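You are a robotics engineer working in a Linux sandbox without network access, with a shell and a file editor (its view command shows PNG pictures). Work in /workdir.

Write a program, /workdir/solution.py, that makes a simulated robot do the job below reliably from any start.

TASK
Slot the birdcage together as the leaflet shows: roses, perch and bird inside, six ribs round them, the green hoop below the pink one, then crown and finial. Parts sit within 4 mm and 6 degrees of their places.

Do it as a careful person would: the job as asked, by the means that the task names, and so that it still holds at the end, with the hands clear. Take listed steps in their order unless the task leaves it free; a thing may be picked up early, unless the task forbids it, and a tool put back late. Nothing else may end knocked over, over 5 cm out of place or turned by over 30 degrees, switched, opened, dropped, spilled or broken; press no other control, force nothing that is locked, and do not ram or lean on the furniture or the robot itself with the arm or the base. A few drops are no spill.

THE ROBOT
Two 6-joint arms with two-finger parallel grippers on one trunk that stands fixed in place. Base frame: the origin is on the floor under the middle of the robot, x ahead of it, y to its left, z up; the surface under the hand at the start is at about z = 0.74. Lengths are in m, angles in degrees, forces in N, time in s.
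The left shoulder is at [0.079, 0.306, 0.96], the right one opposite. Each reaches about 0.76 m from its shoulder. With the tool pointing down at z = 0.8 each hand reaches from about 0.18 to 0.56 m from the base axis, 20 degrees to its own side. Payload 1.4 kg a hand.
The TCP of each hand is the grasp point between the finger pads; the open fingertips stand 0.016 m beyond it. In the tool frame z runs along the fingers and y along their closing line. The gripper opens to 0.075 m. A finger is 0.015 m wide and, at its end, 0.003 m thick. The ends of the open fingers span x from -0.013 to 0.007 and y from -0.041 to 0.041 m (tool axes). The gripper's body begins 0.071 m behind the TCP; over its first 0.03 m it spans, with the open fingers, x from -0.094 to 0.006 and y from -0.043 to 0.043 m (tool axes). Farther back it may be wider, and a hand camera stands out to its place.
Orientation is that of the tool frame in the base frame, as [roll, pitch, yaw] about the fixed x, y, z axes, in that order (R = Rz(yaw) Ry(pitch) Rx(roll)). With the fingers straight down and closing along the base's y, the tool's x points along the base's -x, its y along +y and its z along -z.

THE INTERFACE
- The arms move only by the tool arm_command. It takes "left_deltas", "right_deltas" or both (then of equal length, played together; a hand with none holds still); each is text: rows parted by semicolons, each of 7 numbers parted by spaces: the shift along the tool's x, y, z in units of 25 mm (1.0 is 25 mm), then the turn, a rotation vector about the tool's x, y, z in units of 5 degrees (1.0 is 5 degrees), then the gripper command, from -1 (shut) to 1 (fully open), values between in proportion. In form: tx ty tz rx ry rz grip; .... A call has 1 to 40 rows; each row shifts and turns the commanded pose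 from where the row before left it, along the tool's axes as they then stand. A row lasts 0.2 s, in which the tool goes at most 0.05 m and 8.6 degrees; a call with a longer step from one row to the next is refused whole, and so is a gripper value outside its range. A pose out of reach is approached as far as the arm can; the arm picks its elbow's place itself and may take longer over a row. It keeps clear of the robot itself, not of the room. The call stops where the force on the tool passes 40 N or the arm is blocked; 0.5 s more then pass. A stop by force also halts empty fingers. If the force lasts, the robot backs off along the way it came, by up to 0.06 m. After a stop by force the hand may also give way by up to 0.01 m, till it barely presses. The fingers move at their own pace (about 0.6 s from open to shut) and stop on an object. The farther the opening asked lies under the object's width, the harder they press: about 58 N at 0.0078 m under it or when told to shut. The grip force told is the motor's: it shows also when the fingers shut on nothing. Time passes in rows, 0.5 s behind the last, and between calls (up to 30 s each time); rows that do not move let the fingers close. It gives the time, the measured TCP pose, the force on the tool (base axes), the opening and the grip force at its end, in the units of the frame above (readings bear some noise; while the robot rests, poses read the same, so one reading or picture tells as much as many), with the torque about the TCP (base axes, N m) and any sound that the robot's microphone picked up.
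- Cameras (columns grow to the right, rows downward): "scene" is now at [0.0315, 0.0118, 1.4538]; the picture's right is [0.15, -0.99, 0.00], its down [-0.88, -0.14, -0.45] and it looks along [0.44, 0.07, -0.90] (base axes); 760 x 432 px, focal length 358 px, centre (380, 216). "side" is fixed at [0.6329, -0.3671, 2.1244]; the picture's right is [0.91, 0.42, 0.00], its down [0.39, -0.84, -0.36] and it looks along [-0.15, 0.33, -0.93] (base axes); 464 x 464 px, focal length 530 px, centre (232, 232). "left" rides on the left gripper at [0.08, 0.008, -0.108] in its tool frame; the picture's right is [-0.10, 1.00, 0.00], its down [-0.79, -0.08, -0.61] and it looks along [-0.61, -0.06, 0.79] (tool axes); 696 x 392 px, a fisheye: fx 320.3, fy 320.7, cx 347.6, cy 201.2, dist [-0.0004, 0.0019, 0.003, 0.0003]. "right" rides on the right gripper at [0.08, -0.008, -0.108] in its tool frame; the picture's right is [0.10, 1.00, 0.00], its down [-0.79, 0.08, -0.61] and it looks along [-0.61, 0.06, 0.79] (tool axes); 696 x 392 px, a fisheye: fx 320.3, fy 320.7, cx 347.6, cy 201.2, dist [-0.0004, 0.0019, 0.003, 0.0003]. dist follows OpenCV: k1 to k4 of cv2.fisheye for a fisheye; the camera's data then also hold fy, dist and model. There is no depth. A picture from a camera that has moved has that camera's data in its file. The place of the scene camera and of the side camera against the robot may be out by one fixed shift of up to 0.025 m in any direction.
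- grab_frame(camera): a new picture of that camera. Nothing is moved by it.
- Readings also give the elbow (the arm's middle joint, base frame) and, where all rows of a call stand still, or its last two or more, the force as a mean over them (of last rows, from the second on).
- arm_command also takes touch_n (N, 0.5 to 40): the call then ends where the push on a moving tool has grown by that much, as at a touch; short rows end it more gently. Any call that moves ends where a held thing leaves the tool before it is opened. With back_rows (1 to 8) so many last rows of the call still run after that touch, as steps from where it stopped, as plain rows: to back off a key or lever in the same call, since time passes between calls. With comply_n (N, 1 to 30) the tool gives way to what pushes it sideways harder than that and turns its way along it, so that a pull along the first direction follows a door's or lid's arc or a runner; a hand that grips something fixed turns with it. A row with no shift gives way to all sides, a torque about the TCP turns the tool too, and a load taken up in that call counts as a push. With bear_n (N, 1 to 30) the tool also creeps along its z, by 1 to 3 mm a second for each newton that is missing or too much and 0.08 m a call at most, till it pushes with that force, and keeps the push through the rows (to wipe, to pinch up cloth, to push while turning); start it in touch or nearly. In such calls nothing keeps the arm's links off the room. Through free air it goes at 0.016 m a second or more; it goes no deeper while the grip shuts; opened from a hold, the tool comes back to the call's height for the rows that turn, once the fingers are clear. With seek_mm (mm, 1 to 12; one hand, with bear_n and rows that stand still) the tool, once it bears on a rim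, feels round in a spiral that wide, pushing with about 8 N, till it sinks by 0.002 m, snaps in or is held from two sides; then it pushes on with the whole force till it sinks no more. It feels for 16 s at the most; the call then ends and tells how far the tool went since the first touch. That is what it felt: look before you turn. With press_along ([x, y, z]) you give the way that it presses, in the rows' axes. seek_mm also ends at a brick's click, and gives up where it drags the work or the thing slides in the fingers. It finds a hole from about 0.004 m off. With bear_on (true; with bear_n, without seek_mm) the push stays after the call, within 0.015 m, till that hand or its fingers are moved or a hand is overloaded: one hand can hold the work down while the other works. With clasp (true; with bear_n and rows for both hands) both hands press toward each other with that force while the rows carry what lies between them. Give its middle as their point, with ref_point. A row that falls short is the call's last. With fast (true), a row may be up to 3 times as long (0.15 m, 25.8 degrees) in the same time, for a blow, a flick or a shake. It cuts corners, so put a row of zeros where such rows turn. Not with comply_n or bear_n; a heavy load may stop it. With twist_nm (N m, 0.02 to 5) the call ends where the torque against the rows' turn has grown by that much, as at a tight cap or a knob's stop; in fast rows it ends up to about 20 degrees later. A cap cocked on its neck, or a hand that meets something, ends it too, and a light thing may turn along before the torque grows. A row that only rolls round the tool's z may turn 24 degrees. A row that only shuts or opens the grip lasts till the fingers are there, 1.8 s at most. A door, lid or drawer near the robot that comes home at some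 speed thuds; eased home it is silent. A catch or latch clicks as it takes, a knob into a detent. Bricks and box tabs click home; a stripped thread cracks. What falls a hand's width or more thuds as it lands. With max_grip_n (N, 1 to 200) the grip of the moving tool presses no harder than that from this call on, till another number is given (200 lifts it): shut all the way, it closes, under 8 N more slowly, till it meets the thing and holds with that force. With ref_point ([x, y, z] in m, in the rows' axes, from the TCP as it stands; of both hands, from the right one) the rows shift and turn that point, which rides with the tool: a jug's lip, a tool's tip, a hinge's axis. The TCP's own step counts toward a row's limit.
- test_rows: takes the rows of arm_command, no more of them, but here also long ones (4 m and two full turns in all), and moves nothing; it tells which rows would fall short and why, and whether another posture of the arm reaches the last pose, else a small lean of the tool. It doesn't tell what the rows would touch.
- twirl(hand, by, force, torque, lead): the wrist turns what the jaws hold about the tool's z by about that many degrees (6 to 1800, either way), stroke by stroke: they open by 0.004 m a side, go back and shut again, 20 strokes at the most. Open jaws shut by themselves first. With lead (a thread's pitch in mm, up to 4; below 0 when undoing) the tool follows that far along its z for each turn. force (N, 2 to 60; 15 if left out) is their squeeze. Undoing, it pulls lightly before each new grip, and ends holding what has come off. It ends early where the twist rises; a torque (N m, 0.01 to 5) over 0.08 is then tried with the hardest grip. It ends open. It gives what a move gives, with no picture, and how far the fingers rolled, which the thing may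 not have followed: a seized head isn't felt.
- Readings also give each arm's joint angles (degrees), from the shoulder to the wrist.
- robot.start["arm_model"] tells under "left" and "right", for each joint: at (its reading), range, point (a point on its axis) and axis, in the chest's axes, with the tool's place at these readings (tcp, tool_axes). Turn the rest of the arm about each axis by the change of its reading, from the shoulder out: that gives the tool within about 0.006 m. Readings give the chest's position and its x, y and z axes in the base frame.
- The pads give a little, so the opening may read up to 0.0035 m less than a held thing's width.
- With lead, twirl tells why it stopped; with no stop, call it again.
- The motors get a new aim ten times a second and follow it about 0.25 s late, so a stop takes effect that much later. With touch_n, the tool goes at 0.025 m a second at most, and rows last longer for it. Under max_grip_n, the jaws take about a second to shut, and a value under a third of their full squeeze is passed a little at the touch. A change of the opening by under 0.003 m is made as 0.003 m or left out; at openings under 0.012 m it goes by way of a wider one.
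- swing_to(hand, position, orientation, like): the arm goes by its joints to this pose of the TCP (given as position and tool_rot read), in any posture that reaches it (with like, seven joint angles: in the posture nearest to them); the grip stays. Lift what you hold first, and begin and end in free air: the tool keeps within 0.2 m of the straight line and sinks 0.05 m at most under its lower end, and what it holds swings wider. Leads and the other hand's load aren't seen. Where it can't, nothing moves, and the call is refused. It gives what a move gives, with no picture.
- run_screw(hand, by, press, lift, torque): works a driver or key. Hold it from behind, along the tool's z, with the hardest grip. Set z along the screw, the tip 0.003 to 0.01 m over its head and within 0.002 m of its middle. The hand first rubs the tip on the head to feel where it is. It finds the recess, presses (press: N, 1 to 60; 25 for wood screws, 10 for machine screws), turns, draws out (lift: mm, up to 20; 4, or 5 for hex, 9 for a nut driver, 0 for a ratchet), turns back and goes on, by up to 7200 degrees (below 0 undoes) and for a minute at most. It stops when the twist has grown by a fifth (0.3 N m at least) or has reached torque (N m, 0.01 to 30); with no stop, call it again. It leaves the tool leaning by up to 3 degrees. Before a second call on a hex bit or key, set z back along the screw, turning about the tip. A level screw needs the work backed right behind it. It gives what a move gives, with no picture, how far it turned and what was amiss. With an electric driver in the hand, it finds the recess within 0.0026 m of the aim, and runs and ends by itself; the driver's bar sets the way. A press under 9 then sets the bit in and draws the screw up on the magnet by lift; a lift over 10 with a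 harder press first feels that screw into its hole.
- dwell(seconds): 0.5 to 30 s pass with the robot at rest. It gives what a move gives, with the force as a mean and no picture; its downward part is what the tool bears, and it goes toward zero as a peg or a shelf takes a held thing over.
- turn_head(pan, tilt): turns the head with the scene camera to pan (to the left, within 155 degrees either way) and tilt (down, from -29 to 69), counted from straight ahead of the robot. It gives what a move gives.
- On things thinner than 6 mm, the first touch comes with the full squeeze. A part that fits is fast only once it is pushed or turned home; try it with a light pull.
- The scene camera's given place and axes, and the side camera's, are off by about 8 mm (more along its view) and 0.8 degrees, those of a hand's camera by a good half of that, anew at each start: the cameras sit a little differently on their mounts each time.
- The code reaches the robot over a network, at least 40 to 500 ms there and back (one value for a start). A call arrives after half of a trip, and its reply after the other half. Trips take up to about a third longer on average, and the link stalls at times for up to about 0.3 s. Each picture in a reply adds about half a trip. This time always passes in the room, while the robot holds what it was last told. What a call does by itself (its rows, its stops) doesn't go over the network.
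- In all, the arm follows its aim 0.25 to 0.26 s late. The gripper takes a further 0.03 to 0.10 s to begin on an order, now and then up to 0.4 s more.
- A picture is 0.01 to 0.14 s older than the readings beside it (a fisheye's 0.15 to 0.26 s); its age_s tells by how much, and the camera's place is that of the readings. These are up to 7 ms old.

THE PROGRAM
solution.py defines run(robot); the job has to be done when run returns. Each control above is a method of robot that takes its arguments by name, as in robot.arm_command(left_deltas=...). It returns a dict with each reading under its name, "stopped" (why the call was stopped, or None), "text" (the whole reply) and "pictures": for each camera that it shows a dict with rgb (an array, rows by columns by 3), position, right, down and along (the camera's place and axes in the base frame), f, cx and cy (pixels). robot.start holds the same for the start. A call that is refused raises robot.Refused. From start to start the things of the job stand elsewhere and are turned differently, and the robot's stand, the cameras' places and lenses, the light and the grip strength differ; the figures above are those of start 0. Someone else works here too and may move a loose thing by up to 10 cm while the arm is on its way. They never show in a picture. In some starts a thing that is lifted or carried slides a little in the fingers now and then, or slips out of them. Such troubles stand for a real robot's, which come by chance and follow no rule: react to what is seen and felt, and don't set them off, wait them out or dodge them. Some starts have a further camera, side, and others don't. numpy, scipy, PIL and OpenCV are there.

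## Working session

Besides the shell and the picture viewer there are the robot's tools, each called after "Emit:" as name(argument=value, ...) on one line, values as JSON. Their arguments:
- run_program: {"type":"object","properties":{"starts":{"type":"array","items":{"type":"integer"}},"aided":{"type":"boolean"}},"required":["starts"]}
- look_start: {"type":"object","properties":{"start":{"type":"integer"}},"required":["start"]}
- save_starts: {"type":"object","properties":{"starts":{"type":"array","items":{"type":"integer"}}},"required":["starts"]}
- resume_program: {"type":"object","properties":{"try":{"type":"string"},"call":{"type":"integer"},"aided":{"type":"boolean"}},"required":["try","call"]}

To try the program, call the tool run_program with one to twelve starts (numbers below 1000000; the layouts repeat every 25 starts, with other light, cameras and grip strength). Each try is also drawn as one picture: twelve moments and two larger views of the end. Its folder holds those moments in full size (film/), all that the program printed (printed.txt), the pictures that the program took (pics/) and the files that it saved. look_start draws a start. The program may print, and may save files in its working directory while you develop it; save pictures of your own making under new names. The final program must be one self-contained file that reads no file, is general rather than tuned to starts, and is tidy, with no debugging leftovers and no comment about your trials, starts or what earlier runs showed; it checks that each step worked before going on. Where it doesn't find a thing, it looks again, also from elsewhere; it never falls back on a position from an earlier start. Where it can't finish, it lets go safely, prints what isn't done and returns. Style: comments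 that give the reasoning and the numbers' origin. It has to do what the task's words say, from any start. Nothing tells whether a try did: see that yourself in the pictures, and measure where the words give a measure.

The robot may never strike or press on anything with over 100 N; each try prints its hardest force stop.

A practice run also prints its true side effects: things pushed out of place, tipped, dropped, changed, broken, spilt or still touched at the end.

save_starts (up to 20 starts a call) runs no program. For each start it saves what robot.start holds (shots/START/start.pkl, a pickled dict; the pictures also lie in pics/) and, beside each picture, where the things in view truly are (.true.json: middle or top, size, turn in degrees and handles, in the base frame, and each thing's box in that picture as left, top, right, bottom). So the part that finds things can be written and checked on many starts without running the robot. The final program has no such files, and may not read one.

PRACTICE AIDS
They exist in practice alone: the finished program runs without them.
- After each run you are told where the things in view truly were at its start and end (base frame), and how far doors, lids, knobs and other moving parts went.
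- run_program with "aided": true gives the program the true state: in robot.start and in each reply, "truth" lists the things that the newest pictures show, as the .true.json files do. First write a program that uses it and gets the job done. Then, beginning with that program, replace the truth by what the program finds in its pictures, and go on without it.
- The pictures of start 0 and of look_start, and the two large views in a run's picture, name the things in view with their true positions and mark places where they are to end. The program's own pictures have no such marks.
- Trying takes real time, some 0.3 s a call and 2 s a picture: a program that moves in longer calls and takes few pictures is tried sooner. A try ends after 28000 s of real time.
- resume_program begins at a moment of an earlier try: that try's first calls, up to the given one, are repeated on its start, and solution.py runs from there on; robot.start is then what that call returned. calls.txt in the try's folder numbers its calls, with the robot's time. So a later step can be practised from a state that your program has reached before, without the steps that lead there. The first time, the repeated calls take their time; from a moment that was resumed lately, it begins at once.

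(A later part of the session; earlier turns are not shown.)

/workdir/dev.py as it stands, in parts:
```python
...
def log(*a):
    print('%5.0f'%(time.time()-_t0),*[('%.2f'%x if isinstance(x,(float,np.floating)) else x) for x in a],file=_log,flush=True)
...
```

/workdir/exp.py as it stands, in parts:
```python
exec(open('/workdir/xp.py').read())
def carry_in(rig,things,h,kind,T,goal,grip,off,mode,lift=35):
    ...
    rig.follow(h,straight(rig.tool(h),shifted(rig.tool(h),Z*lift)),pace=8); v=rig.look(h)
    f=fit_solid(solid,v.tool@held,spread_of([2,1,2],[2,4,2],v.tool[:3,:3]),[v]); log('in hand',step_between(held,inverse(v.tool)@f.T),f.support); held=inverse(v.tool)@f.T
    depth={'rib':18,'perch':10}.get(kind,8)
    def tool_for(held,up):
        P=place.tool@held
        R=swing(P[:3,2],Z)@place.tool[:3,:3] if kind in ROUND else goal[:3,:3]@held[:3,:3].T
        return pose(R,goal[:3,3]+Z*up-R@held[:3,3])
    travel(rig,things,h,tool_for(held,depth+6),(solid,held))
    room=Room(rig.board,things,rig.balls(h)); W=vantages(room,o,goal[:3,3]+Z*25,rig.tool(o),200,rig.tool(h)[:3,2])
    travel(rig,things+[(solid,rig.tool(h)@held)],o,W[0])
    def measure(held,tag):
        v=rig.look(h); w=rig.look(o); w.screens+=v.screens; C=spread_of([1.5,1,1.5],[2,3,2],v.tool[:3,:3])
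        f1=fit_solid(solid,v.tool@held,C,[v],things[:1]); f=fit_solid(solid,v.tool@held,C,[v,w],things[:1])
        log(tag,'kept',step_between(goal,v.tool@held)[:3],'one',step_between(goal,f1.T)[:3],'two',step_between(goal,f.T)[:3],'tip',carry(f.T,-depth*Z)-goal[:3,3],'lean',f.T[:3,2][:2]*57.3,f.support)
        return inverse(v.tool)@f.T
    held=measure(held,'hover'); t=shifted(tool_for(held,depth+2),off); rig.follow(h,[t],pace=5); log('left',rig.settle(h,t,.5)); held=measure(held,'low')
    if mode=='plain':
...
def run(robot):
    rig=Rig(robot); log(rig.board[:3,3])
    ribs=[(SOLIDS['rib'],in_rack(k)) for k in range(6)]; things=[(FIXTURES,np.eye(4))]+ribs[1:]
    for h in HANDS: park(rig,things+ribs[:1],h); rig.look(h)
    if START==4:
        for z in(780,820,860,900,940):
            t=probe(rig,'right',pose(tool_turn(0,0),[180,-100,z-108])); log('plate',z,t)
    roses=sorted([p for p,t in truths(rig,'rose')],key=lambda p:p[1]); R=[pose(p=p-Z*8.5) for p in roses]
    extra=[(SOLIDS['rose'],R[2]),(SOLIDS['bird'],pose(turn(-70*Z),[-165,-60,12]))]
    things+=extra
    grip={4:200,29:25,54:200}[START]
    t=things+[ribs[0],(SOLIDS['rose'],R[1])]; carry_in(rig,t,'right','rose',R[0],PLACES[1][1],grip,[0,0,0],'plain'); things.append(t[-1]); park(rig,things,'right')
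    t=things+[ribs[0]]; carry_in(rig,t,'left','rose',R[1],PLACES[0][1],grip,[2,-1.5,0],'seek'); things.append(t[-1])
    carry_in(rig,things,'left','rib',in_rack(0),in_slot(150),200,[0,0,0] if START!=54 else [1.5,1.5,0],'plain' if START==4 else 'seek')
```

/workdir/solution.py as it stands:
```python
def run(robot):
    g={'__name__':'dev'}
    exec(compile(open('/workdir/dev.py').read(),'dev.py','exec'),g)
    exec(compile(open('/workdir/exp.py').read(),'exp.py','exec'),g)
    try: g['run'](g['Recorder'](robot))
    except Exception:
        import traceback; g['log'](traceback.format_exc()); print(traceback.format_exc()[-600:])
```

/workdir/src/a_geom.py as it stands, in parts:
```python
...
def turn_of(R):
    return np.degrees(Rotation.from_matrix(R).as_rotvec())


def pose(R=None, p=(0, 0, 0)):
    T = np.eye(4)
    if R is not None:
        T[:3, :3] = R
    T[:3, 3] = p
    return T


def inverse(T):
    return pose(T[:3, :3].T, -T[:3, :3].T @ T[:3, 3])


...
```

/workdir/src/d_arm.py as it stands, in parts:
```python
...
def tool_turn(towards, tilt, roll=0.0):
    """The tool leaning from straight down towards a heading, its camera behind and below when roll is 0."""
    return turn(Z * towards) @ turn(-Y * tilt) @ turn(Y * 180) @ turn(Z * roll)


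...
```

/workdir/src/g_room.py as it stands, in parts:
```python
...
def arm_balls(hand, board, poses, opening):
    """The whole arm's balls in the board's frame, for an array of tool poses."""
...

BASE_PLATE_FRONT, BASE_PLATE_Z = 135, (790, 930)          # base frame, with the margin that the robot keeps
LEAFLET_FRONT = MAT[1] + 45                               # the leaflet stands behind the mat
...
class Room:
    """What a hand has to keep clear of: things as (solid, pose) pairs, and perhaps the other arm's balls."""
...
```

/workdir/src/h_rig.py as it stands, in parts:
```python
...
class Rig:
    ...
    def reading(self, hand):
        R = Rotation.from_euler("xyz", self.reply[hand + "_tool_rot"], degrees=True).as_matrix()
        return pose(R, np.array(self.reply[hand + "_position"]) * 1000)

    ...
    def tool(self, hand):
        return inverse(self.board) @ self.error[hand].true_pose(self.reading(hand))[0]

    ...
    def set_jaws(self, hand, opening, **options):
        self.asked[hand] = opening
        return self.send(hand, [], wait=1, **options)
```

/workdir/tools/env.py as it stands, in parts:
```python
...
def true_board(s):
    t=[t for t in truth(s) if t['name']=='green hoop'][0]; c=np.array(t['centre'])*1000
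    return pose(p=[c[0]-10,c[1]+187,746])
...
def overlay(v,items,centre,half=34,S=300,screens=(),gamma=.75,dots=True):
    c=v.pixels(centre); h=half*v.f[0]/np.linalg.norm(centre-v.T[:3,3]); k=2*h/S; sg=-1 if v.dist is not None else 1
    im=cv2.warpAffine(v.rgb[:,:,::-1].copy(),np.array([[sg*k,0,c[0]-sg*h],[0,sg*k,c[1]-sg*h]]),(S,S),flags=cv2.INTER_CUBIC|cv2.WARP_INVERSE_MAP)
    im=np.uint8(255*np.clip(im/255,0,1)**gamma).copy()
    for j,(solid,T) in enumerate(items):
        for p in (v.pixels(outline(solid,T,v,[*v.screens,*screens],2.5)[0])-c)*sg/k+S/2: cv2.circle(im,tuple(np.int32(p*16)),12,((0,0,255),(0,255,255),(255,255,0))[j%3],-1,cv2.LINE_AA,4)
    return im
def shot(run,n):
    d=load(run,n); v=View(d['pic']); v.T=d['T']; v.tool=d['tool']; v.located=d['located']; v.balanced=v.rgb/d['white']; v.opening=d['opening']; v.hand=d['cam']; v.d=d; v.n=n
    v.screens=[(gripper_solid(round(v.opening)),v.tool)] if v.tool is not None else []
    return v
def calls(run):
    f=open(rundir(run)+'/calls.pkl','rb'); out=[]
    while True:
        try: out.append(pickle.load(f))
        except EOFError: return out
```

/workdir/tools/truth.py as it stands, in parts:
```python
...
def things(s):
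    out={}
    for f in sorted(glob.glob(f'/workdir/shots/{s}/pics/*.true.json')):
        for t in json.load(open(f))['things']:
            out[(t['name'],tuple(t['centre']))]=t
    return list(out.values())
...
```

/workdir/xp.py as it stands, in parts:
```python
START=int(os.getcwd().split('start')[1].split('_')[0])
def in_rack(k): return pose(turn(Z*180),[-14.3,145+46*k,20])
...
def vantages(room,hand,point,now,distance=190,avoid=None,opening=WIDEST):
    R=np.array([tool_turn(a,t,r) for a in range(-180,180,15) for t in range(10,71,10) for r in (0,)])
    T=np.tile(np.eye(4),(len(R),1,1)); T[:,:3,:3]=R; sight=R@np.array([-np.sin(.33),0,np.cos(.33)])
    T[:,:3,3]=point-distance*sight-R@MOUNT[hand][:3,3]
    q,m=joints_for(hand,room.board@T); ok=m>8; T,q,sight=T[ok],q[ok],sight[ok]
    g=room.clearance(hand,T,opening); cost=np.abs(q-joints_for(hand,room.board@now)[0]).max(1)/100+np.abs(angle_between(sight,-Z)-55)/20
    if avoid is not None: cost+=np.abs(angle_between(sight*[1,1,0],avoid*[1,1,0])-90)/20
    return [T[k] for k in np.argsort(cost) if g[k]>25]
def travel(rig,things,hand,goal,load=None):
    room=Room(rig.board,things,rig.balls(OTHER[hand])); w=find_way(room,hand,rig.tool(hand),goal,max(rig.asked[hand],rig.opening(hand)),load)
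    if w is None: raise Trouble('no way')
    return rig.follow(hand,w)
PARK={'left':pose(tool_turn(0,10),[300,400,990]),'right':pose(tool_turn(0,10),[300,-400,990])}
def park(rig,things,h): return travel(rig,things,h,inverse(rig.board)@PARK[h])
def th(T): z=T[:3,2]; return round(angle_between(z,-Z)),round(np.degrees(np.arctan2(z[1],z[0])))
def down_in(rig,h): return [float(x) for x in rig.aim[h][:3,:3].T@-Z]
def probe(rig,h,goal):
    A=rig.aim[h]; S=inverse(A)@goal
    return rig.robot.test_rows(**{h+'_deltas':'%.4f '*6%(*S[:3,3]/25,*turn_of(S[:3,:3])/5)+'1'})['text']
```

```bash
cd /workdir && python - <<'EOF'
p='/workdir/xp.py'; s=open(p).read()
s=s[:s.index('def probe')]+'''def probe(rig,h,goals,grip=1):
    rows=[]; A=rig.aim[h]
    for B in goals: S=inverse(A)@B; rows.append('%.4f '*6%(*S[:3,3]/25,*turn_of(S[:3,:3])/5)+str(grip)); A=B
    return rig.robot.test_rows(**{h+'_deltas':'; '.join(rows)})['text'].replace('hand would fall short:','')[:150]
'''
s=s.replace("if g[k]>25","if g[k]>18")
open(p,'w').write(s)
p='/workdir/exp.py'; s=open(p).read()
s=s.replace("rig.tool(o),200,rig.tool(h)[:3,2])","rig.tool(o),260,rig.tool(h)[:3,2])")
a=s.index("    if START==4:"); b=s.index("    roses=")
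s=s[:a]+'''    if START==4:
        def cam_at(R,p): return pose(R,np.array(p)-R@MOUNT['right'][:3,3])
        for z,y,tilt in((780,-100,0),(800,-100,30),(830,-100,0),(850,-100,0),(860,-100,0),(830,-300,0),(830,-450,0),(830,0,30)):
            R=tool_turn(0,tilt); log('plate x',z,y,tilt,probe(rig,'right',[cam_at(R,[280,y,950]),cam_at(R,[280,y,z]),cam_at(R,[130,y,z])]))
        for x in(130,170,180):
            R=tool_turn(0,0); log('plate z',x,probe(rig,'right',[cam_at(R,[x,-50,950]),cam_at(R,[x,-50,800])]))
        for R in(tool_turn(0,0,90),tool_turn(180,25,180-90),tool_turn(90,30)):
            log('plate tcp',probe(rig,'right',[pose(R,[330,-150,900]),pose(R,[330,-150,755]),pose(R,[130,-150,755])]))
    if START==54:
        L=pose(tool_turn(-90,50),[400,0,930]); travel(rig,things+ribs[:1],'left',inverse(rig.board)@L); rig.set_jaws('left',12); L=rig.reading('left')
        for g in(-.7,0):
          for R in(tool_turn(90,50),tool_turn(90,50,90),tool_turn(30,50),tool_turn(90,80)):
            log('hands',g,probe(rig,'right',[pose(R,L[:3,3]-150*R[:,2]),pose(R,L[:3,3])],g))
        rig.asked['left']=75; park(rig,things+ribs[:1],'left')
'''+s[b:]
open(p,'w').write(s)
p='/workdir/src/g_room.py'; s=open(p).read()
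s=s.replace("135, (790, 930)   ","178, (700, 850)   "); open(p,'w').write(s)
EOF
```

```text
(no output)
```

Emit:
run_program(starts=[4,29,54], aided=true)

```text
start 4: the program ran to its end; ended at 38 s after 28 calls; force stops 0; side effects: cage rose is still touched; picture: runs/009_start4/film.png
truly, at the start (base frame, m): small pink rose middle [0.311, 0.209, 0.756], turned -24.0 degrees; small pink rose middle [0.427, 0.138, 0.762], turned 95.0 degrees; small pink rose middle [0.306, -0.158, 0.756], turned 118.0 degrees; gilt perch middle [0.355, 0.206, 0.755], turned -32.0 degrees; blue wooden bird middle [0.37, -0.09, 0.771], turned -70.0 degrees; white cage rib middle [0.537, 0.345, 0.839], turned 180.0 degrees; white cage rib middle [0.537, 0.299, 0.839], turned 180.0 degrees; white cage rib middle [0.537, 0.253, 0.839], turned 180.0 degrees; white cage rib middle [0.537, 0.207, 0.839], turned 180.0 degrees; white cage rib middle [0.537, 0.161, 0.839], turned 180.0 degrees; white cage rib middle [0.537, 0.115, 0.839], turned 180.0 degrees; green hoop middle [0.545, -0.217, 0.757], turned -90.0 degrees; pink hoop middle [0.545, -0.396, 0.757], turned -90.0 degrees; gilt crown middle [0.325, 0.032, 0.756], turned 51.0 degrees; white finial middle [0.391, -0.338, 0.766], turned 177.0 degrees; teal craft board middle [0.5, -0.03, 0.753], turned -90.0 degrees
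truly, at the end (base frame, m): small pink rose middle [0.311, 0.209, 0.756], turned -24.0 degrees; small pink rose middle [0.427, 0.138, 0.762], turned 95.0 degrees; small pink rose middle [0.547, -0.054, 0.796], turned 13.0 degrees; gilt perch middle [0.355, 0.206, 0.755], turned -32.0 degrees; blue wooden bird middle [0.37, -0.09, 0.771], turned -70.0 degrees; white cage rib middle [0.537, 0.345, 0.839], turned 180.0 degrees; white cage rib middle [0.537, 0.299, 0.839], turned 180.0 degrees; white cage rib middle [0.537, 0.253, 0.839], turned 180.0 degrees; white cage rib middle [0.537, 0.207, 0.839], turned 180.0 degrees; white cage rib middle [0.537, 0.161, 0.839], turned 180.0 degrees; white cage rib middle [0.537, 0.115, 0.839], turned 180.0 degrees; green hoop middle [0.545, -0.217, 0.757], turned -90.0 degrees; pink hoop middle [0.545, -0.396, 0.757], turned -90.0 degrees; gilt crown middle [0.325, 0.032, 0.756], turned 51.0 degrees; white finial middle [0.391, -0.338, 0.766], turned 177.0 degrees; birdcage floor middle [0.535, -0.03, 0.758], turned -90.0 degrees
Traceback (most recent call last):
  File "solution.py", line 5, in run
    try: g['run'](g['Recorder'](robot))
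         ~~~~~~~~^^^^^^^^^^^^^^^^^^^^^^
  File "exp.py", line 58, in run
  File "exp.py", line 21, in carry_in
IndexError: list index out of range

start 29: the program ran to its end; ended at 40 s after 16 calls; force stops 0; side effects: cage rose is still touched; picture: runs/009_start29/film.png
truly, at the start (base frame, m): small pink rose middle [0.311, 0.209, 0.756], turned -24.0 degrees; small pink rose middle [0.427, 0.138, 0.762], turned 95.0 degrees; small pink rose middle [0.306, -0.158, 0.756], turned 118.0 degrees; gilt perch middle [0.355, 0.206, 0.755], turned -32.0 degrees; blue wooden bird middle [0.37, -0.09, 0.771], turned -70.0 degrees; white cage rib middle [0.536, 0.345, 0.839], turned -180.0 degrees; white cage rib middle [0.536, 0.299, 0.839], turned -180.0 degrees; white cage rib middle [0.536, 0.253, 0.839], turned -180.0 degrees; white cage rib middle [0.536, 0.207, 0.839], turned -180.0 degrees; white cage rib middle [0.536, 0.161, 0.839], turned -180.0 degrees; white cage rib middle [0.536, 0.115, 0.839], turned -180.0 degrees; green hoop middle [0.545, -0.217, 0.757], turned -90.0 degrees; pink hoop middle [0.545, -0.396, 0.757], turned -90.0 degrees; gilt crown middle [0.325, 0.032, 0.756], turned 51.0 degrees; white finial middle [0.391, -0.338, 0.766], turned 177.0 degrees; teal craft board middle [0.5, -0.03, 0.753], turned -90.0 degrees
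truly, at the end (base frame, m): small pink rose middle [0.311, 0.209, 0.756], turned -24.0 degrees; small pink rose middle [0.427, 0.138, 0.762], turned 95.0 degrees; small pink rose middle [0.546, -0.055, 0.792], turned 14.0 degrees; gilt perch middle [0.355, 0.206, 0.755], turned -32.0 degrees; blue wooden bird middle [0.37, -0.09, 0.771], turned -70.0 degrees; white cage rib middle [0.536, 0.345, 0.839], turned -180.0 degrees; white cage rib middle [0.536, 0.299, 0.839], turned -180.0 degrees; white cage rib middle [0.536, 0.253, 0.839], turned -180.0 degrees; white cage rib middle [0.536, 0.207, 0.839], turned -180.0 degrees; white cage rib middle [0.536, 0.161, 0.839], turned -180.0 degrees; white cage rib middle [0.536, 0.115, 0.839], turned -180.0 degrees; green hoop middle [0.545, -0.217, 0.757], turned -90.0 degrees; pink hoop middle [0.545, -0.396, 0.757], turned -90.0 degrees; gilt crown middle [0.325, 0.032, 0.756], turned 51.0 degrees; white finial middle [0.391, -0.338, 0.766], turned 177.0 degrees; birdcage floor middle [0.535, -0.03, 0.758], turned -90.0 degrees
Traceback (most recent call last):
  File "solution.py", line 5, in run
    try: g['run'](g['Recorder'](robot))
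         ~~~~~~~~^^^^^^^^^^^^^^^^^^^^^^
  File "exp.py", line 58, in run
  File "exp.py", line 21, in carry_in
IndexError: list index out of range

start 54: the program ran to its end; ended at 44 s after 24 calls; force stops 0; side effects: cage rose is still touched; picture: runs/009_start54/film.png
truly, at the start (base frame, m): small pink rose middle [0.311, 0.209, 0.756], turned -24.0 degrees; small pink rose middle [0.427, 0.138, 0.762], turned 95.0 degrees; small pink rose middle [0.306, -0.158, 0.756], turned 118.0 degrees; gilt perch middle [0.355, 0.206, 0.755], turned -32.0 degrees; blue wooden bird middle [0.37, -0.09, 0.771], turned -70.0 degrees; white cage rib middle [0.536, 0.345, 0.839], turned -180.0 degrees; white cage rib middle [0.536, 0.299, 0.839], turned -180.0 degrees; white cage rib middle [0.536, 0.253, 0.839], turned -180.0 degrees; white cage rib middle [0.536, 0.207, 0.839], turned -180.0 degrees; white cage rib middle [0.536, 0.161, 0.839], turned -180.0 degrees; white cage rib middle [0.536, 0.115, 0.839], turned -180.0 degrees; green hoop middle [0.545, -0.217, 0.757], turned -90.0 degrees; pink hoop middle [0.545, -0.396, 0.757], turned -90.0 degrees; gilt crown middle [0.325, 0.032, 0.756], turned 51.0 degrees; white finial middle [0.391, -0.338, 0.766], turned 177.0 degrees
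truly, at the end (base frame, m): small pink rose middle [0.311, 0.209, 0.756], turned -24.0 degrees; small pink rose middle [0.427, 0.138, 0.762], turned 95.0 degrees; small pink rose middle [0.546, -0.054, 0.791], turned 14.0 degrees; gilt perch middle [0.355, 0.206, 0.755], turned -32.0 degrees; blue wooden bird middle [0.37, -0.09, 0.771], turned -70.0 degrees; white cage rib middle [0.536, 0.345, 0.839], turned -180.0 degrees; white cage rib middle [0.536, 0.299, 0.839], turned -180.0 degrees; white cage rib middle [0.536, 0.253, 0.839], turned -180.0 degrees; white cage rib middle [0.536, 0.207, 0.839], turned -180.0 degrees; white cage rib middle [0.536, 0.161, 0.839], turned -180.0 degrees; white cage rib middle [0.536, 0.115, 0.839], turned -180.0 degrees; green hoop middle [0.545, -0.217, 0.757], turned -90.0 degrees; pink hoop middle [0.545, -0.396, 0.757], turned -90.0 degrees; gilt crown middle [0.325, 0.032, 0.756], turned 51.0 degrees; white finial middle [0.391, -0.338, 0.766], turned 177.0 degrees; birdcage floor middle [0.535, -0.03, 0.758], turned -90.0 degrees
Traceback (most recent call last):
  File "solution.py", line 5, in run
    try: g['run'](g['Recorder'](robot))
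         ~~~~~~~~^^^^^^^^^^^^^^^^^^^^^^
  File "exp.py", line 58, in run
  File "exp.py", line 21, in carry_in
IndexError: list index out of range
```

```bash
cd /workdir; grep -h "plate\|hands" runs/009*/log.txt | cut -c1-190; for s in 4 29 54; do echo == $s; grep -v "plate\|hands\|#" runs/009_start$s/log.txt | cut -c1-260; done
```

```text
   41 plate x 780 -100 0 right  row 3 (row 3: the arm would meet the robot's body; short by 0.056 m and 0.0 degrees; no clear posture reaches the last pose from here; it does 
   42 plate x 800 -100 30 right  row 3 (row 3: the arm would meet the robot's body; short by 0.061 m and 0.0 degrees; no clear posture reaches the last pose from here; it does 
   42 plate x 830 -100 0 right  row 3 (row 3: the arm would meet the robot's body; short by 0.056 m and 0.0 degrees; no clear posture reaches the last pose from here; it does 
   43 plate x 850 -100 0 right  row 3 (row 3: the arm would meet the robot's body; short by 0.05 m and 0.0 degrees; no clear posture reaches the last pose from here; it does w
   44 plate x 860 -100 0 right  row 3 (row 3: the arm would meet the robot's body; short by 0.043 m and 0.0 degrees; no clear posture reaches the last pose from here; it does 
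   44 plate x 830 -300 0 right  row 3 (row 3: the arm would meet the robot's body; short by 0.056 m and 0.0 degrees; no clear posture reaches the last pose from here; it does 
   45 plate x 830 -450 0 every row is in reach
   46 plate x 830 0 30 right  row 3 (row 3: the arm would meet the robot's body; short by 0.061 m and 0.0 degrees; no clear posture reaches the last pose from here; it does 
   46 plate z 130 right  row 2 (row 2: the arm would meet the robot's body; short by 0.062 m and 0.0 degrees; no clear posture reaches the last pose from here; it does 
   47 plate z 170 right  row 2 (row 2: the arm would meet the robot's body; short by 0.062 m and 0.0 degrees; no clear posture reaches the last pose from here; it does 
   48 plate z 180 right  row 2 (row 2: the arm would meet the robot's body; short by 0.05 m and 0.0 degrees; no clear posture reaches the last pose from here; it does w
   48 plate tcp right  row 3 (row 3: joint 6 at its end (1 is at the shoulder); short by 0.129 m and 0.0 degrees; no clear posture reaches the last pose from here)
   49 plate tcp right  row 3 (row 3: the arm would meet the robot's body; short by 0.071 m and 0.0 degrees; no clear posture reaches the last pose from here)
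   50 plate tcp right  row 3 (row 3: the arm would meet the robot's body; short by 0.099 m and 0.0 degrees; no clear posture reaches the last pose from here)
   48 hands -0.70 every row is in reach
   49 hands -0.70 every row is in reach
   50 hands -0.70 every row is in reach
   50 hands -0.70 every row is in reach
   51 hands 0 every row is in reach
   52 hands 0 every row is in reach
   52 hands 0 every row is in reach
   53 hands 0 every row is in reach
== 4
    8 [539.75 -34.65 746.  ]
   52 PICK rose (40, 90) (40, -15) [-6.93  0.   20.93] 1.93 2.13
   70 fit [ 0.29  0.48  0.03 -0.1  -0.25  0.01] 0.65
   78 left 0.25
   99 in hand [-0.22  0.22 -0.12 -0.2   1.34  0.01] 0.60
  120 Traceback (most recent call last):
  File "solution.py", line 5, in run
    try: g['run'](g['Recorder'](robot))
         ~~~~~~~~^^^^^^^^^^^^^^^^^^^^^^
  File "exp.py", line 58, in run
  File "exp.py", line 21, in carry_in
IndexError: list index out of range

== 29
    7 [526.82 -19.56 746.  ]
   43 PICK rose (40, 90) (40, -15) [-6.93  0.   20.93] 2.00 2.13
   61 fit [ 0.33  0.8   0.06 -0.19  0.04  0.  ] 0.59
   75 left 0.45
   99 in hand [-0.18 -0.81  0.05  0.19  0.21 -0.28] 0.51
  120 Traceback (most recent call last):
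  File "solution.py", line 5, in run
    try: g['run'](g['Recorder'](robot))
         ~~~~~~~~^^^^^^^^^^^^^^^^^^^^^^
  File "exp.py", line 58, in run
  File "exp.py", line 21, in carry_in
IndexError: list index out of range

== 54
    7 [554.42 -18.2  746.  ]
   64 PICK rose (40, 90) (40, -15) [-6.93  0.   20.93] 1.90 2.13
   80 fit [ 0.32  0.82  0.05 -0.17 -0.15  0.01] 0.61
   85 left 0.65
  107 in hand [-0.25 -0.15 -0.28  0.08  1.12 -0.38] 0.58
  126 Traceback (most recent call last):
  File "solution.py", line 5, in run
    try: g['run'](g['Recorder'](robot))
         ~~~~~~~~^^^^^^^^^^^^^^^^^^^^^^
  File "exp.py", line 58, in run
  File "exp.py", line 21, in carry_in
IndexError: list index out of range
```

```bash
cd /workdir
cat > tools/t20.py <<'EOF'
exec(open('/workdir/tools/env.py').read())
os.chdir('runs/009_start4'); exec(open('/workdir/xp.py').read())
B=true_board(4); things=[(FIXTURES,np.eye(4))]+[(SOLIDS['rib'],in_rack(k)) for k in range(6)]
tool=pose(tool_turn(-15,40),[10,-25,55]); c,r=arm_balls('right',B,tool[None],27)
for th_,oa in((things,(c[0],r)),(things,None),(things[:1],(c[0],r))):
  for d in(200,260,320):
    room=Room(B,th_,oa); W=vantages(room,'left',np.array([15,-25,50.]),inverse(B)@PARK['left'],d,tool[:3,2]); print(d,len(W),[th(w) for w in W[:5]])
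EOF
python tools/t20.py
```

```text
200 0 []
260 0 []
320 11 [(50, -60), (60, -60), (50, -45), (70, -60), (60, -45)]
200 26 [(40, -60), (30, -60), (50, -60), (40, -45), (30, -45)]
260 27 [(40, -75), (30, -75), (40, -60), (30, -60), (50, -60)]
320 30 [(30, -75), (40, -60), (30, -60), (50, -60), (40, -45)]
200 0 []
260 4 [(60, -90), (60, -75), (60, -60), (70, -60)]
320 18 [(40, -90), (50, -90), (40, -75), (60, -90), (50, -75)]
```

```bash
cd /workdir && python - <<'EOF'
p='/workdir/exp.py'; s=open(p).read()
s=s.replace("W=vantages(room,o,goal[:3,3]+Z*25,rig.tool(o),260,rig.tool(h)[:3,2])","W=[w for d in(240,280,320,370) for w in vantages(room,o,goal[:3,3]+Z*25,rig.tool(o),d,rig.tool(h)[:3,2])]")
a=s.index("    if START==4:"); b=s.index("    roses=")
s=s[:a]+s[b:]
open(p,'w').write(s)
EOF
```

```text
(no output)
```

Emit:
run_program(starts=[4,29,54], aided=true)

```text
start 4: the program ran to its end; ended at 152 s after 90 calls; force stops 0; side effects: none; picture: runs/010_start4/film.png
truly, at the start (base frame, m): small pink rose middle [0.311, 0.209, 0.756], turned -24.0 degrees; small pink rose middle [0.427, 0.138, 0.762], turned 95.0 degrees; small pink rose middle [0.306, -0.158, 0.756], turned 118.0 degrees; gilt perch middle [0.355, 0.206, 0.755], turned -32.0 degrees; blue wooden bird middle [0.37, -0.09, 0.771], turned -70.0 degrees; white cage rib middle [0.537, 0.345, 0.839], turned 180.0 degrees; white cage rib middle [0.537, 0.299, 0.839], turned 180.0 degrees; white cage rib middle [0.537, 0.253, 0.839], turned 180.0 degrees; white cage rib middle [0.537, 0.207, 0.839], turned 180.0 degrees; white cage rib middle [0.537, 0.161, 0.839], turned 180.0 degrees; white cage rib middle [0.537, 0.115, 0.839], turned 180.0 degrees; green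 hoop middle [0.545, -0.217, 0.757], turned -90.0 degrees; pink hoop middle [0.545, -0.396, 0.757], turned -90.0 degrees; gilt crown middle [0.325, 0.032, 0.756], turned 51.0 degrees; white finial middle [0.391, -0.338, 0.766], turned 177.0 degrees; teal craft board middle [0.5, -0.03, 0.753], turned -90.0 degrees
truly, at the end (base frame, m): small pink rose middle [0.311, 0.209, 0.756], turned -24.0 degrees; small pink rose middle [0.55, -0.005, 0.778], turned 124.0 degrees; small pink rose middle [0.55, -0.056, 0.778], turned 13.0 degrees; gilt perch middle [0.356, 0.205, 0.755], turned -32.0 degrees; blue wooden bird middle [0.37, -0.09, 0.771], turned -70.0 degrees; white cage rib middle [0.537, 0.345, 0.839], turned 180.0 degrees; white cage rib middle [0.537, 0.299, 0.839], turned 180.0 degrees; white cage rib middle [0.537, 0.253, 0.839], turned 180.0 degrees; white cage rib middle [0.537, 0.207, 0.839], turned 180.0 degrees; white cage rib middle [0.537, 0.161, 0.839], turned 180.0 degrees; white cage rib middle [0.5, -0.01, 0.844], turned 151.0 degrees; green hoop middle [0.545, -0.217, 0.757], turned -90.0 degrees; pink hoop middle [0.545, -0.396, 0.757], turned -90.0 degrees; gilt crown middle [0.325, 0.032, 0.756], turned 51.0 degrees; white finial middle [0.391, -0.338, 0.766], turned 177.0 degrees; teal craft board middle [0.5, -0.03, 0.753], turned -90.0 degrees

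start 29: the program ran to its end; ended at 197 s after 93 calls; force stops 0; side effects: none; picture: runs/010_start29/film.png
truly, at the start (base frame, m): small pink rose middle [0.311, 0.209, 0.756], turned -24.0 degrees; small pink rose middle [0.427, 0.138, 0.762], turned 95.0 degrees; small pink rose middle [0.306, -0.158, 0.756], turned 118.0 degrees; gilt perch middle [0.355, 0.206, 0.755], turned -32.0 degrees; blue wooden bird middle [0.37, -0.09, 0.771], turned -70.0 degrees; white cage rib middle [0.536, 0.345, 0.839], turned -180.0 degrees; white cage rib middle [0.536, 0.299, 0.839], turned -180.0 degrees; white cage rib middle [0.536, 0.253, 0.839], turned -180.0 degrees; white cage rib middle [0.536, 0.207, 0.839], turned -180.0 degrees; white cage rib middle [0.536, 0.161, 0.839], turned -180.0 degrees; white cage rib middle [0.536, 0.115, 0.839], turned -180.0 degrees; green hoop middle [0.545, -0.217, 0.757], turned -90.0 degrees; pink hoop middle [0.545, -0.396, 0.757], turned -90.0 degrees; gilt crown middle [0.325, 0.032, 0.756], turned 51.0 degrees; white finial middle [0.391, -0.338, 0.766], turned 177.0 degrees; teal craft board middle [0.5, -0.03, 0.753], turned -90.0 degrees
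truly, at the end (base frame, m): small pink rose middle [0.311, 0.209, 0.756], turned -24.0 degrees; small pink rose middle [0.546, -0.008, 0.781], turned 112.0 degrees; small pink rose middle [0.549, -0.055, 0.778], turned 15.0 degrees; gilt perch middle [0.356, 0.205, 0.755], turned -32.0 degrees; blue wooden bird middle [0.37, -0.09, 0.771], turned -70.0 degrees; white cage rib middle [0.536, 0.345, 0.839], turned -180.0 degrees; white cage rib middle [0.536, 0.299, 0.839], turned -180.0 degrees; white cage rib middle [0.536, 0.253, 0.839], turned -180.0 degrees; white cage rib middle [0.536, 0.207, 0.839], turned -180.0 degrees; white cage rib middle [0.536, 0.161, 0.839], turned -180.0 degrees; white cage rib middle [0.498, -0.009, 0.844], turned 151.0 degrees; green hoop middle [0.545, -0.217, 0.757], turned -90.0 degrees; pink hoop middle [0.545, -0.396, 0.757], turned -90.0 degrees; gilt crown middle [0.325, 0.032, 0.756], turned 51.0 degrees; white finial middle [0.391, -0.338, 0.766], turned 177.0 degrees; teal craft board middle [0.5, -0.03, 0.753], turned -90.0 degrees

start 54: the program ran to its end; ended at 165 s after 90 calls; force stops 0; side effects: none; picture: runs/010_start54/film.png
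truly, at the start (base frame, m): small pink rose middle [0.311, 0.209, 0.756], turned -24.0 degrees; small pink rose middle [0.427, 0.138, 0.762], turned 95.0 degrees; small pink rose middle [0.306, -0.158, 0.756], turned 118.0 degrees; gilt perch middle [0.355, 0.206, 0.755], turned -32.0 degrees; blue wooden bird middle [0.37, -0.09, 0.771], turned -70.0 degrees; white cage rib middle [0.536, 0.345, 0.839], turned -180.0 degrees; white cage rib middle [0.536, 0.299, 0.839], turned -180.0 degrees; white cage rib middle [0.536, 0.253, 0.839], turned -180.0 degrees; white cage rib middle [0.536, 0.207, 0.839], turned -180.0 degrees; white cage rib middle [0.536, 0.161, 0.839], turned -180.0 degrees; white cage rib middle [0.536, 0.115, 0.839], turned -180.0 degrees; green hoop middle [0.545, -0.217, 0.757], turned -90.0 degrees; pink hoop middle [0.545, -0.396, 0.757], turned -90.0 degrees; gilt crown middle [0.325, 0.032, 0.756], turned 51.0 degrees; white finial middle [0.391, -0.338, 0.766], turned 177.0 degrees
truly, at the end (base frame, m): small pink rose middle [0.311, 0.209, 0.756], turned -24.0 degrees; small pink rose middle [0.459, 0.08, 0.759], turned 86.0 degrees; small pink rose middle [0.56, -0.054, 0.778], turned 12.0 degrees; gilt perch middle [0.371, 0.21, 0.755], turned -33.0 degrees; blue wooden bird middle [0.38, -0.085, 0.771], turned -71.0 degrees; white cage rib middle [0.554, 0.347, 0.839], turned 179.0 degrees; white cage rib middle [0.554, 0.301, 0.839], turned 179.0 degrees; white cage rib middle [0.553, 0.255, 0.839], turned 179.0 degrees; white cage rib middle [0.552, 0.209, 0.839], turned 179.0 degrees; white cage rib middle [0.551, 0.163, 0.839], turned 179.0 degrees; white cage rib middle [0.511, -0.007, 0.844], turned 150.0 degrees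; green hoop middle [0.552, -0.215, 0.757], turned -91.0 degrees; pink hoop middle [0.549, -0.394, 0.757], turned -91.0 degrees; gilt crown middle [0.337, 0.038, 0.756], turned 50.0 degrees; white finial middle [0.396, -0.333, 0.766], turned 176.0 degrees; teal craft board middle [0.511, -0.027, 0.753], turned -91.0 degrees
```

```bash
cd /workdir; for s in 4 29 54; do echo == $s; grep -v "plate\|hands\|#" runs/010_start$s/log.txt | cut -c1-260; done
```

```text
== 4
    8 [539.75 -34.65 746.  ]
   40 PICK rose (40, 90) (40, -15) [-6.93  0.   20.93] 1.93 2.13
   57 fit [ 0.28  0.57  0.04 -0.18 -0.06  0.01] 0.67
   65 left 0.68
   86 in hand [-0.3   0.35 -0.21 -0.89  1.44  0.7 ] 0.62
  126 hover kept [-1.85  0.23 15.03] one [-1.68  0.19 14.98] two [-1.73  0.18 15.02] tip [-2.08  0.31  7.02] lean [ 2.45 -0.88] 0.65
  144 left 1.04
  151 low kept [ 0.74 -0.51  9.76] one [ 0.98 -0.61  9.75] two [ 0.94 -0.63  9.8 ] tip [ 0.75 -0.47  1.81] lean [ 1.37 -1.12] 0.64
  172 in kept [ 0.08 -0.58 -0.55] one [ 0.92 -0.    1.23] two [-1.16  0.45  1.73] tip [-1.67  0.46 -6.25] lean [ 3.69 -0.06] 0.56
  190 END [-0.17  0.04  1.45  0.69  2.69  0.21] 0.65 [(array([ 14., -25.,  32.]), 0, 13.0)]
  210 PICK rose (40, -75) (40, -45) [-6.93  0.   20.93] 1.66 2.14
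  224 fit [ 0.22 -0.37  0.01  0.11  0.02  0.03] 0.67
  235 left 1.17
  255 in hand [-0.77  0.02 -0.16 -1.2   0.29  0.86] 0.59
  291 hover kept [ 0.04  1.84 16.16] one [ 0.11  1.7  16.21] two [-0.39  2.21 16.51] tip [-0.27  2.14  8.51] lean [-0.87  0.51] 0.65
  303 left 0.32
  309 low kept [ 2.28 -1.74  9.99] one [ 2.26 -1.76  9.83] two [ 2.05 -1.53  9.98] tip [ 2.06 -1.57  1.98] lean [-0.12  0.23] 0.65
  359 -0.0645, 0.8876]
right_tool_rot: [179.4, 39.2, -121.7]
right_wrist_force: [-0.4, -1.3, 1.0]
right_mean force: [0.0, -0.05, 0.32]
right_ft_torque: [-0.01, 0.0, -0.03]
right_grip_width: 0.0441
right_grip_force: 0.0
right_joint angles: [22.9, 33.3, 0.0, 87.6, 25.8, 68.0, -29.0]
right_elbow: [0.2121, -0.2359, 1.181]
left joints allow a turn about the tool's z of: [30.0, -130.0]
the left tool went since the first touch: [-0.0008, 0.001, -0.0083]
chest position: [-0.0, -0.0002, 0.96]
chest axes: [[1.0, 0.0, 0.0], [0.0, 1.0, 0.0], [0.0, 0.0, 1.0]]
head pan, tilt: [-8.4, 60.9]
stopped in row 2 (left hand): it sank and bears again, or is held from two sides; the commanded pose is now the measured one
  366 in kept [ 0.18 -0.51 -1.08] one [ 0.83 -1.31  1.32] two [ 0.6  -0.66  1.79] tip [ 0.41 -0.47 -6.2 ] lean [ 1.33 -1.33] 0.54
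  385 END [ 0.04 -0.87  1.25 -0.03  0.43 -0.08] 0.68 [(array([15., 25., 32.]), 0, 124.0), (array([ 15., -26.,  32.]), 0, 13.0)]
  394 PICK rib (45, 0) (45, -30) [ 1.95  0.   99.79] 1.38 1.38
  405 fit [-0.08  0.16  0.1  -0.03 -0.57 -0.26] 0.69
  412 left 0.31
  445 in hand [-0.32 -0.02 -0.84 -0.42  1.2  -0.01] 0.85
  490 hover kept [-0.4   1.46 24.1 ] one [-0.58  1.12 25.23] two [-0.4   0.99 23.57] tip [-0.04  0.77  5.58] lean [-1.14  0.69] 0.67
  515 left 1.33
  522 low kept [-0.49  1.74 18.33] one [-0.68  1.91 19.35] two [-0.66  1.86 18.4 ] tip [-0.75  1.88  0.4 ] lean [ 0.29 -0.07] 0.67
  566 in kept [ 0.64 -0.36 -0.08] one [ 0.62 -0.35  0.98] two [ 0.3  -0.19  0.12] tip [  0.21  -0.29 -17.88] lean [0.27 0.31] 0.59
  595 END [ 0.12 -0.23  0.06  0.    0.27  0.12] 0.58 [(array([-35.,  20.,  98.]), 0, 151.0)]
== 29
    8 [526.82 -19.56 746.  ]
   43 PICK rose (40, 90) (40, -15) [-6.93  0.   20.93] 2.00 2.13
   59 fit [ 0.35  0.77  0.05 -0.16 -0.17  0.01] 0.54
   67 left 0.20
   90 in hand [-0.01 -0.28 -0.13  0.25  1.54 -0.45] 0.48
  132 hover kept [-2.89 -0.41 12.25] one [-2.15 -0.39 14.42] two [-3.15 -0.76 12.66] tip [-3.59 -0.12  4.7 ] lean [ 3.18 -4.58] 0.60
  153 left 0.41
  160 low kept [-0.18  1.47  9.98] one [ 0.84  1.57 11.64] two [-0.16  1.53  9.88] tip [-0.36  1.62  1.88] lean [ 1.41 -0.64] 0.60
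  186 in kept [ 0.23  0.27 -0.39] one [0.97 1.05 1.02] two [-0.75  1.68  1.49] tip [-1.15  1.77 -6.5 ] lean [ 2.88 -0.66] 0.49
  208 END [ 0.01 -0.15  1.73 -0.78  2.04  0.25] 0.60 [(array([ 15., -25.,  32.]), 0, 14.0)]
  229 PICK rose (40, -75) (40, -45) [-6.93  0.   20.93] 1.66 2.14
  243 fit [ 0.4  -0.8   0.06  0.36  0.11 -0.  ] 0.61
  257 left 0.40
  279 in hand [-0.13 -0.85  0.19 -0.17 -0.52 -0.02] 0.61
  314 hover kept [-0.3   1.58 13.69] one [-0.3   1.49 13.68] two [-0.93  2.22 14.12] tip [-0.88  2.28  6.12] lean [-0.35 -0.42] 0.64
  327 left 0.10
  334 low kept [ 2.1  -1.58 10.16] one [ 2.21 -1.69 10.17] two [ 1.69 -1.13 10.43] tip [ 1.72 -1.11  2.43] lean [-0.23 -0.16] 0.64
  457 nt angles: [30.6, 51.8, 0.0, 83.6, -0.4, 81.1, -10.9]
left_elbow: [0.256, 0.184, 1.123]
right_position: [0.4825, -0.0606, 0.8729]
right_tool_rot: [179.3, 49.3, -136.3]
right_wrist_force: [0.8, 1.1, 0.4]
right_mean force: [0.03, 0.13, 0.14]
right_ft_torque: [-0.02, 0.01, 0.0]
right_grip_width: 0.0442
right_grip_force: 0.2
right_joint angles: [25.8, 23.7, 0.0, 113.0, -4.4, 75.8, -11.9]
right_elbow: [0.1739, -0.2449, 1.2018]
left joints allow a turn about the tool's z of: [50.0, -130.0]
the left tool went since the first touch: [-0.001, -0.0012, -0.0007]
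chest position: [-0.0002, -0.0001, 0.9601]
chest axes: [[1.0, 0.0, 0.0002], [0.0, 1.0, 0.0], [-0.0002, 0.0, 1.0]]
head pan, tilt: [-0.2, 58.3]
  470 in kept [ 9.06 -7.36  7.87] one [ 8.94 -7.51  7.81] two [ 8.26 -6.77  8.05] tip [ 9.27 -7.    0.12] lean [-7.27  1.65] 0.59
  501 END [-0.65 -0.65 -0.56  0.25  0.08 -0.08] 0.37 [(array([11., 22., 35.]), 60, 111.0), (array([ 14., -25.,  32.]), 0, 14.0)]
  512 PICK rib (45, 0) (45, -30) [ 1.95  0.   99.79] 1.38 1.38
  524 fit [-0.01  0.12  0.11 -0.01 -0.38 -0.21] 0.69
  539 left 1.57
  574 in hand [-1.35  0.72 -0.84 -0.19 -0.19 -0.51] 0.88
  620 hover kept [-0.25  1.72 24.88] one [-0.6   1.83 24.98] two [-0.56  1.81 23.79] tip [-0.83  1.92  5.79] lean [ 0.86 -0.36] 0.69
  642 left 0.79
  651 low kept [-0.12  0.25 19.83] one [-0.16  0.06 20.6 ] two [-0.35  0.1  20.07] tip [-0.37  0.03  2.07] lean [0.05 0.21] 0.69
  837 gles: [37.5, 29.4, 0.0, 108.7, -9.9, 96.6, 4.6]
left_elbow: [0.1789, 0.2089, 1.1899]
right_position: [0.4561, -0.0851, 0.8725]
right_tool_rot: [178.4, 49.1, -107.2]
right_wrist_force: [0.2, -0.4, 0.3]
right_mean force: [-0.48, -0.08, 0.19]
right_ft_torque: [0.01, 0.0, 0.01]
right_grip_width: 0.0442
right_grip_force: 0.1
right_joint angles: [18.0, 24.9, 0.0, 107.9, 15.0, 50.6, -43.8]
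right_elbow: [0.1849, -0.2601, 1.2002]
left joints allow a turn about the tool's z of: [120.0, -110.0]
the left tool went since the first touch: [-0.004, -0.0009, -0.0005]
chest position: [-0.0001, -0.0001, 0.9601]
chest axes: [[1.0, 0.0, 0.0001], [0.0, 1.0, 0.0], [-0.0001, 0.0, 1.0]]
head pan, tilt: [-0.2, 58.3]
  848 in kept [ 9.83 -7.18  0.91] one [ 9.23 -7.19  1.86] two [ 7.89 -6.36  2.72] tip [ 10.74  -7.79 -14.99] lean [-9.06  4.54] 0.49
  883 END [-0.63 -0.3   0.26  0.09  0.25  0.04] 0.59 [(array([-37.,  21.,  98.]), 0, 151.0)]
== 54
    7 [554.42 -18.2  746.  ]
   33 PICK rose (40, 90) (40, -15) [-6.93  0.   20.93] 1.90 2.13
   48 fit [ 0.25  0.72  0.05 -0.16 -0.05  0.02] 0.64
   62 left 0.68
   84 in hand [-0.32  1.04 -0.13 -0.54  0.25  0.28] 0.58
  127 hover kept [-0.65 -1.19 12.74] one [-0.47 -1.3  12.79] two [-0.81 -1.3  13.02] tip [-1.19 -1.    5.03] lean [ 2.69 -2.19] 0.57
  145 left 1.46
  152 low kept [-1.05 -1.06  8.26] one [-0.92 -1.04  8.11] two [-0.81 -1.06  7.98] tip [-0.94 -0.97 -0.01] lean [ 0.93 -0.7 ] 0.56
  174 in kept [ 0.44 -0.   -0.89] one [1.11 0.87 1.07] two [-0.61  1.28  1.51] tip [-1.08  1.33 -6.47] lean [ 3.41 -0.33] 0.48
  192 END [-0.18  0.85  1.38  1.33  3.29 -0.08] 0.60 [(array([ 15., -25.,  32.]), 0, 14.0)]
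  209 PICK rose (40, -75) (40, -45) [-6.93  0.   20.93] 1.66 2.14
  224 fit [-2.22 -0.13 -0.02 -0.06 -0.15  0.01] 0.15
  232 left 0.47
  248 in hand [ 0.28  0.15  0.79  0.06 -4.86  0.01] 0.26
  274 hover kept [-1.55 -0.95 12.96] one [-1.07 -1.27 14.09] two [-1.   -1.09 14.19] tip [-1.08 -1.05  6.19] lean [ 0.56 -0.3 ] 0.05
  283 left 0.24
  289 low kept [ 1.07 -2.24  9.01] one [ 0.57 -2.22  8.85] two [-0.44  0.19 10.22] tip [-0.5   0.16  2.22] lean [0.39 0.19] 0.07
  395 31.7, 57.6, 0.0, 68.1, 20.2, 84.8, -11.1]
left_elbow: [0.2671, 0.172, 1.1009]
right_position: [0.5074, -0.0638, 0.8886]
right_tool_rot: [179.5, 39.6, -121.5]
right_wrist_force: [-0.7, 0.5, 0.0]
right_mean force: [-0.69, -0.24, 0.15]
right_ft_torque: [-0.03, -0.02, -0.02]
right_grip_width: 0.0441
right_grip_force: 0.1
right_joint angles: [22.9, 33.2, 0.0, 87.7, 25.4, 67.8, -29.0]
right_elbow: [0.2119, -0.2363, 1.181]
left joints allow a turn about the tool's z of: [0.0, -130.0]
the left tool went since the first touch: [0.0002, -0.0009, -0.0001]
chest position: [-0.0003, 0.0002, 0.9598]
chest axes: [[1.0, 0.0, 0.0002], [0.0, 1.0, -0.0001], [-0.0002, 0.0001, 1.0]]
head pan, tilt: [-15.0, 63.4]
  404 in kept [ 1.22 -0.57 -3.3 ] one [ 0.87 -0.53 -3.83] two [ 0.32  0.21 -3.13] tip [  0.62   0.25 -11.12] lean [-2.08 -0.32] 0.06
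  428 END [-0.03  0.75 -0.03 -0.67 -0.18  0.03] 0.05 [(array([ 15., -26.,  32.]), 0, 13.0)]
  440 PICK rib (45, 0) (45, -30) [ 1.95  0.   99.79] 1.38 1.38
  451 fit [ 0.32  0.09  0.04 -0.16  0.11 -0.55] 0.77
  488 left 6.79
  534 in hand [-0.86  0.83 -0.83 -0.53  0.91 -0.36] 0.94
  578 hover kept [ 6.84  8.33 22.51] one [ 6.65  8.32 23.59] two [ 7.86  7.76 21.65] tip [8.51 8.07 3.66] lean [-2.08 -0.97] 0.67
  590 left 0.24
  599 low kept [ 0.23  0.87 19.38] one [ 0.08  0.98 20.22] two [ 0.12  1.   19.16] tip [0.1  1.07 1.16] lean [ 0.07 -0.22] 0.67
  626 , 0.8725]
right_tool_rot: [178.7, 49.2, -121.9]
right_wrist_force: [0.6, 0.7, 0.7]
right_mean force: [-0.02, 0.0, 0.32]
right_ft_torque: [-0.01, 0.02, -0.02]
right_grip_width: 0.0441
right_grip_force: 0.1
right_joint angles: [23.6, 17.1, 0.0, 121.4, -1.5, 63.4, -24.5]
right_elbow: [0.15, -0.2609, 1.212]
left joints allow a turn about the tool's z of: [120.0, -110.0]
the left tool went since the first touch: [0.0037, -0.0012, -0.0145]
chest position: [-0.0003, 0.0, 0.96]
chest axes: [[1.0, 0.0, 0.0001], [0.0, 1.0, 0.0], [-0.0001, 0.0, 1.0]]
head pan, tilt: [-15.0, 63.4]
stopped in row 2 (left hand): it sank and bears again, or is held from two sides; the commanded pose is now the measured one
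  638 in kept [ 3.24 -2.17  0.02] one [ 3.   -2.01  0.19] two [ 0.76 -0.56 -0.69] tip [  0.33  -0.39 -18.69] lean [ 1.4  -0.54] 0.69
  666 END [ 0.43 -0.48 -0.69 -0.31  0.15 -0.04] 0.58 [(array([-24.,  23.,  98.]), 0, 150.0)]
```

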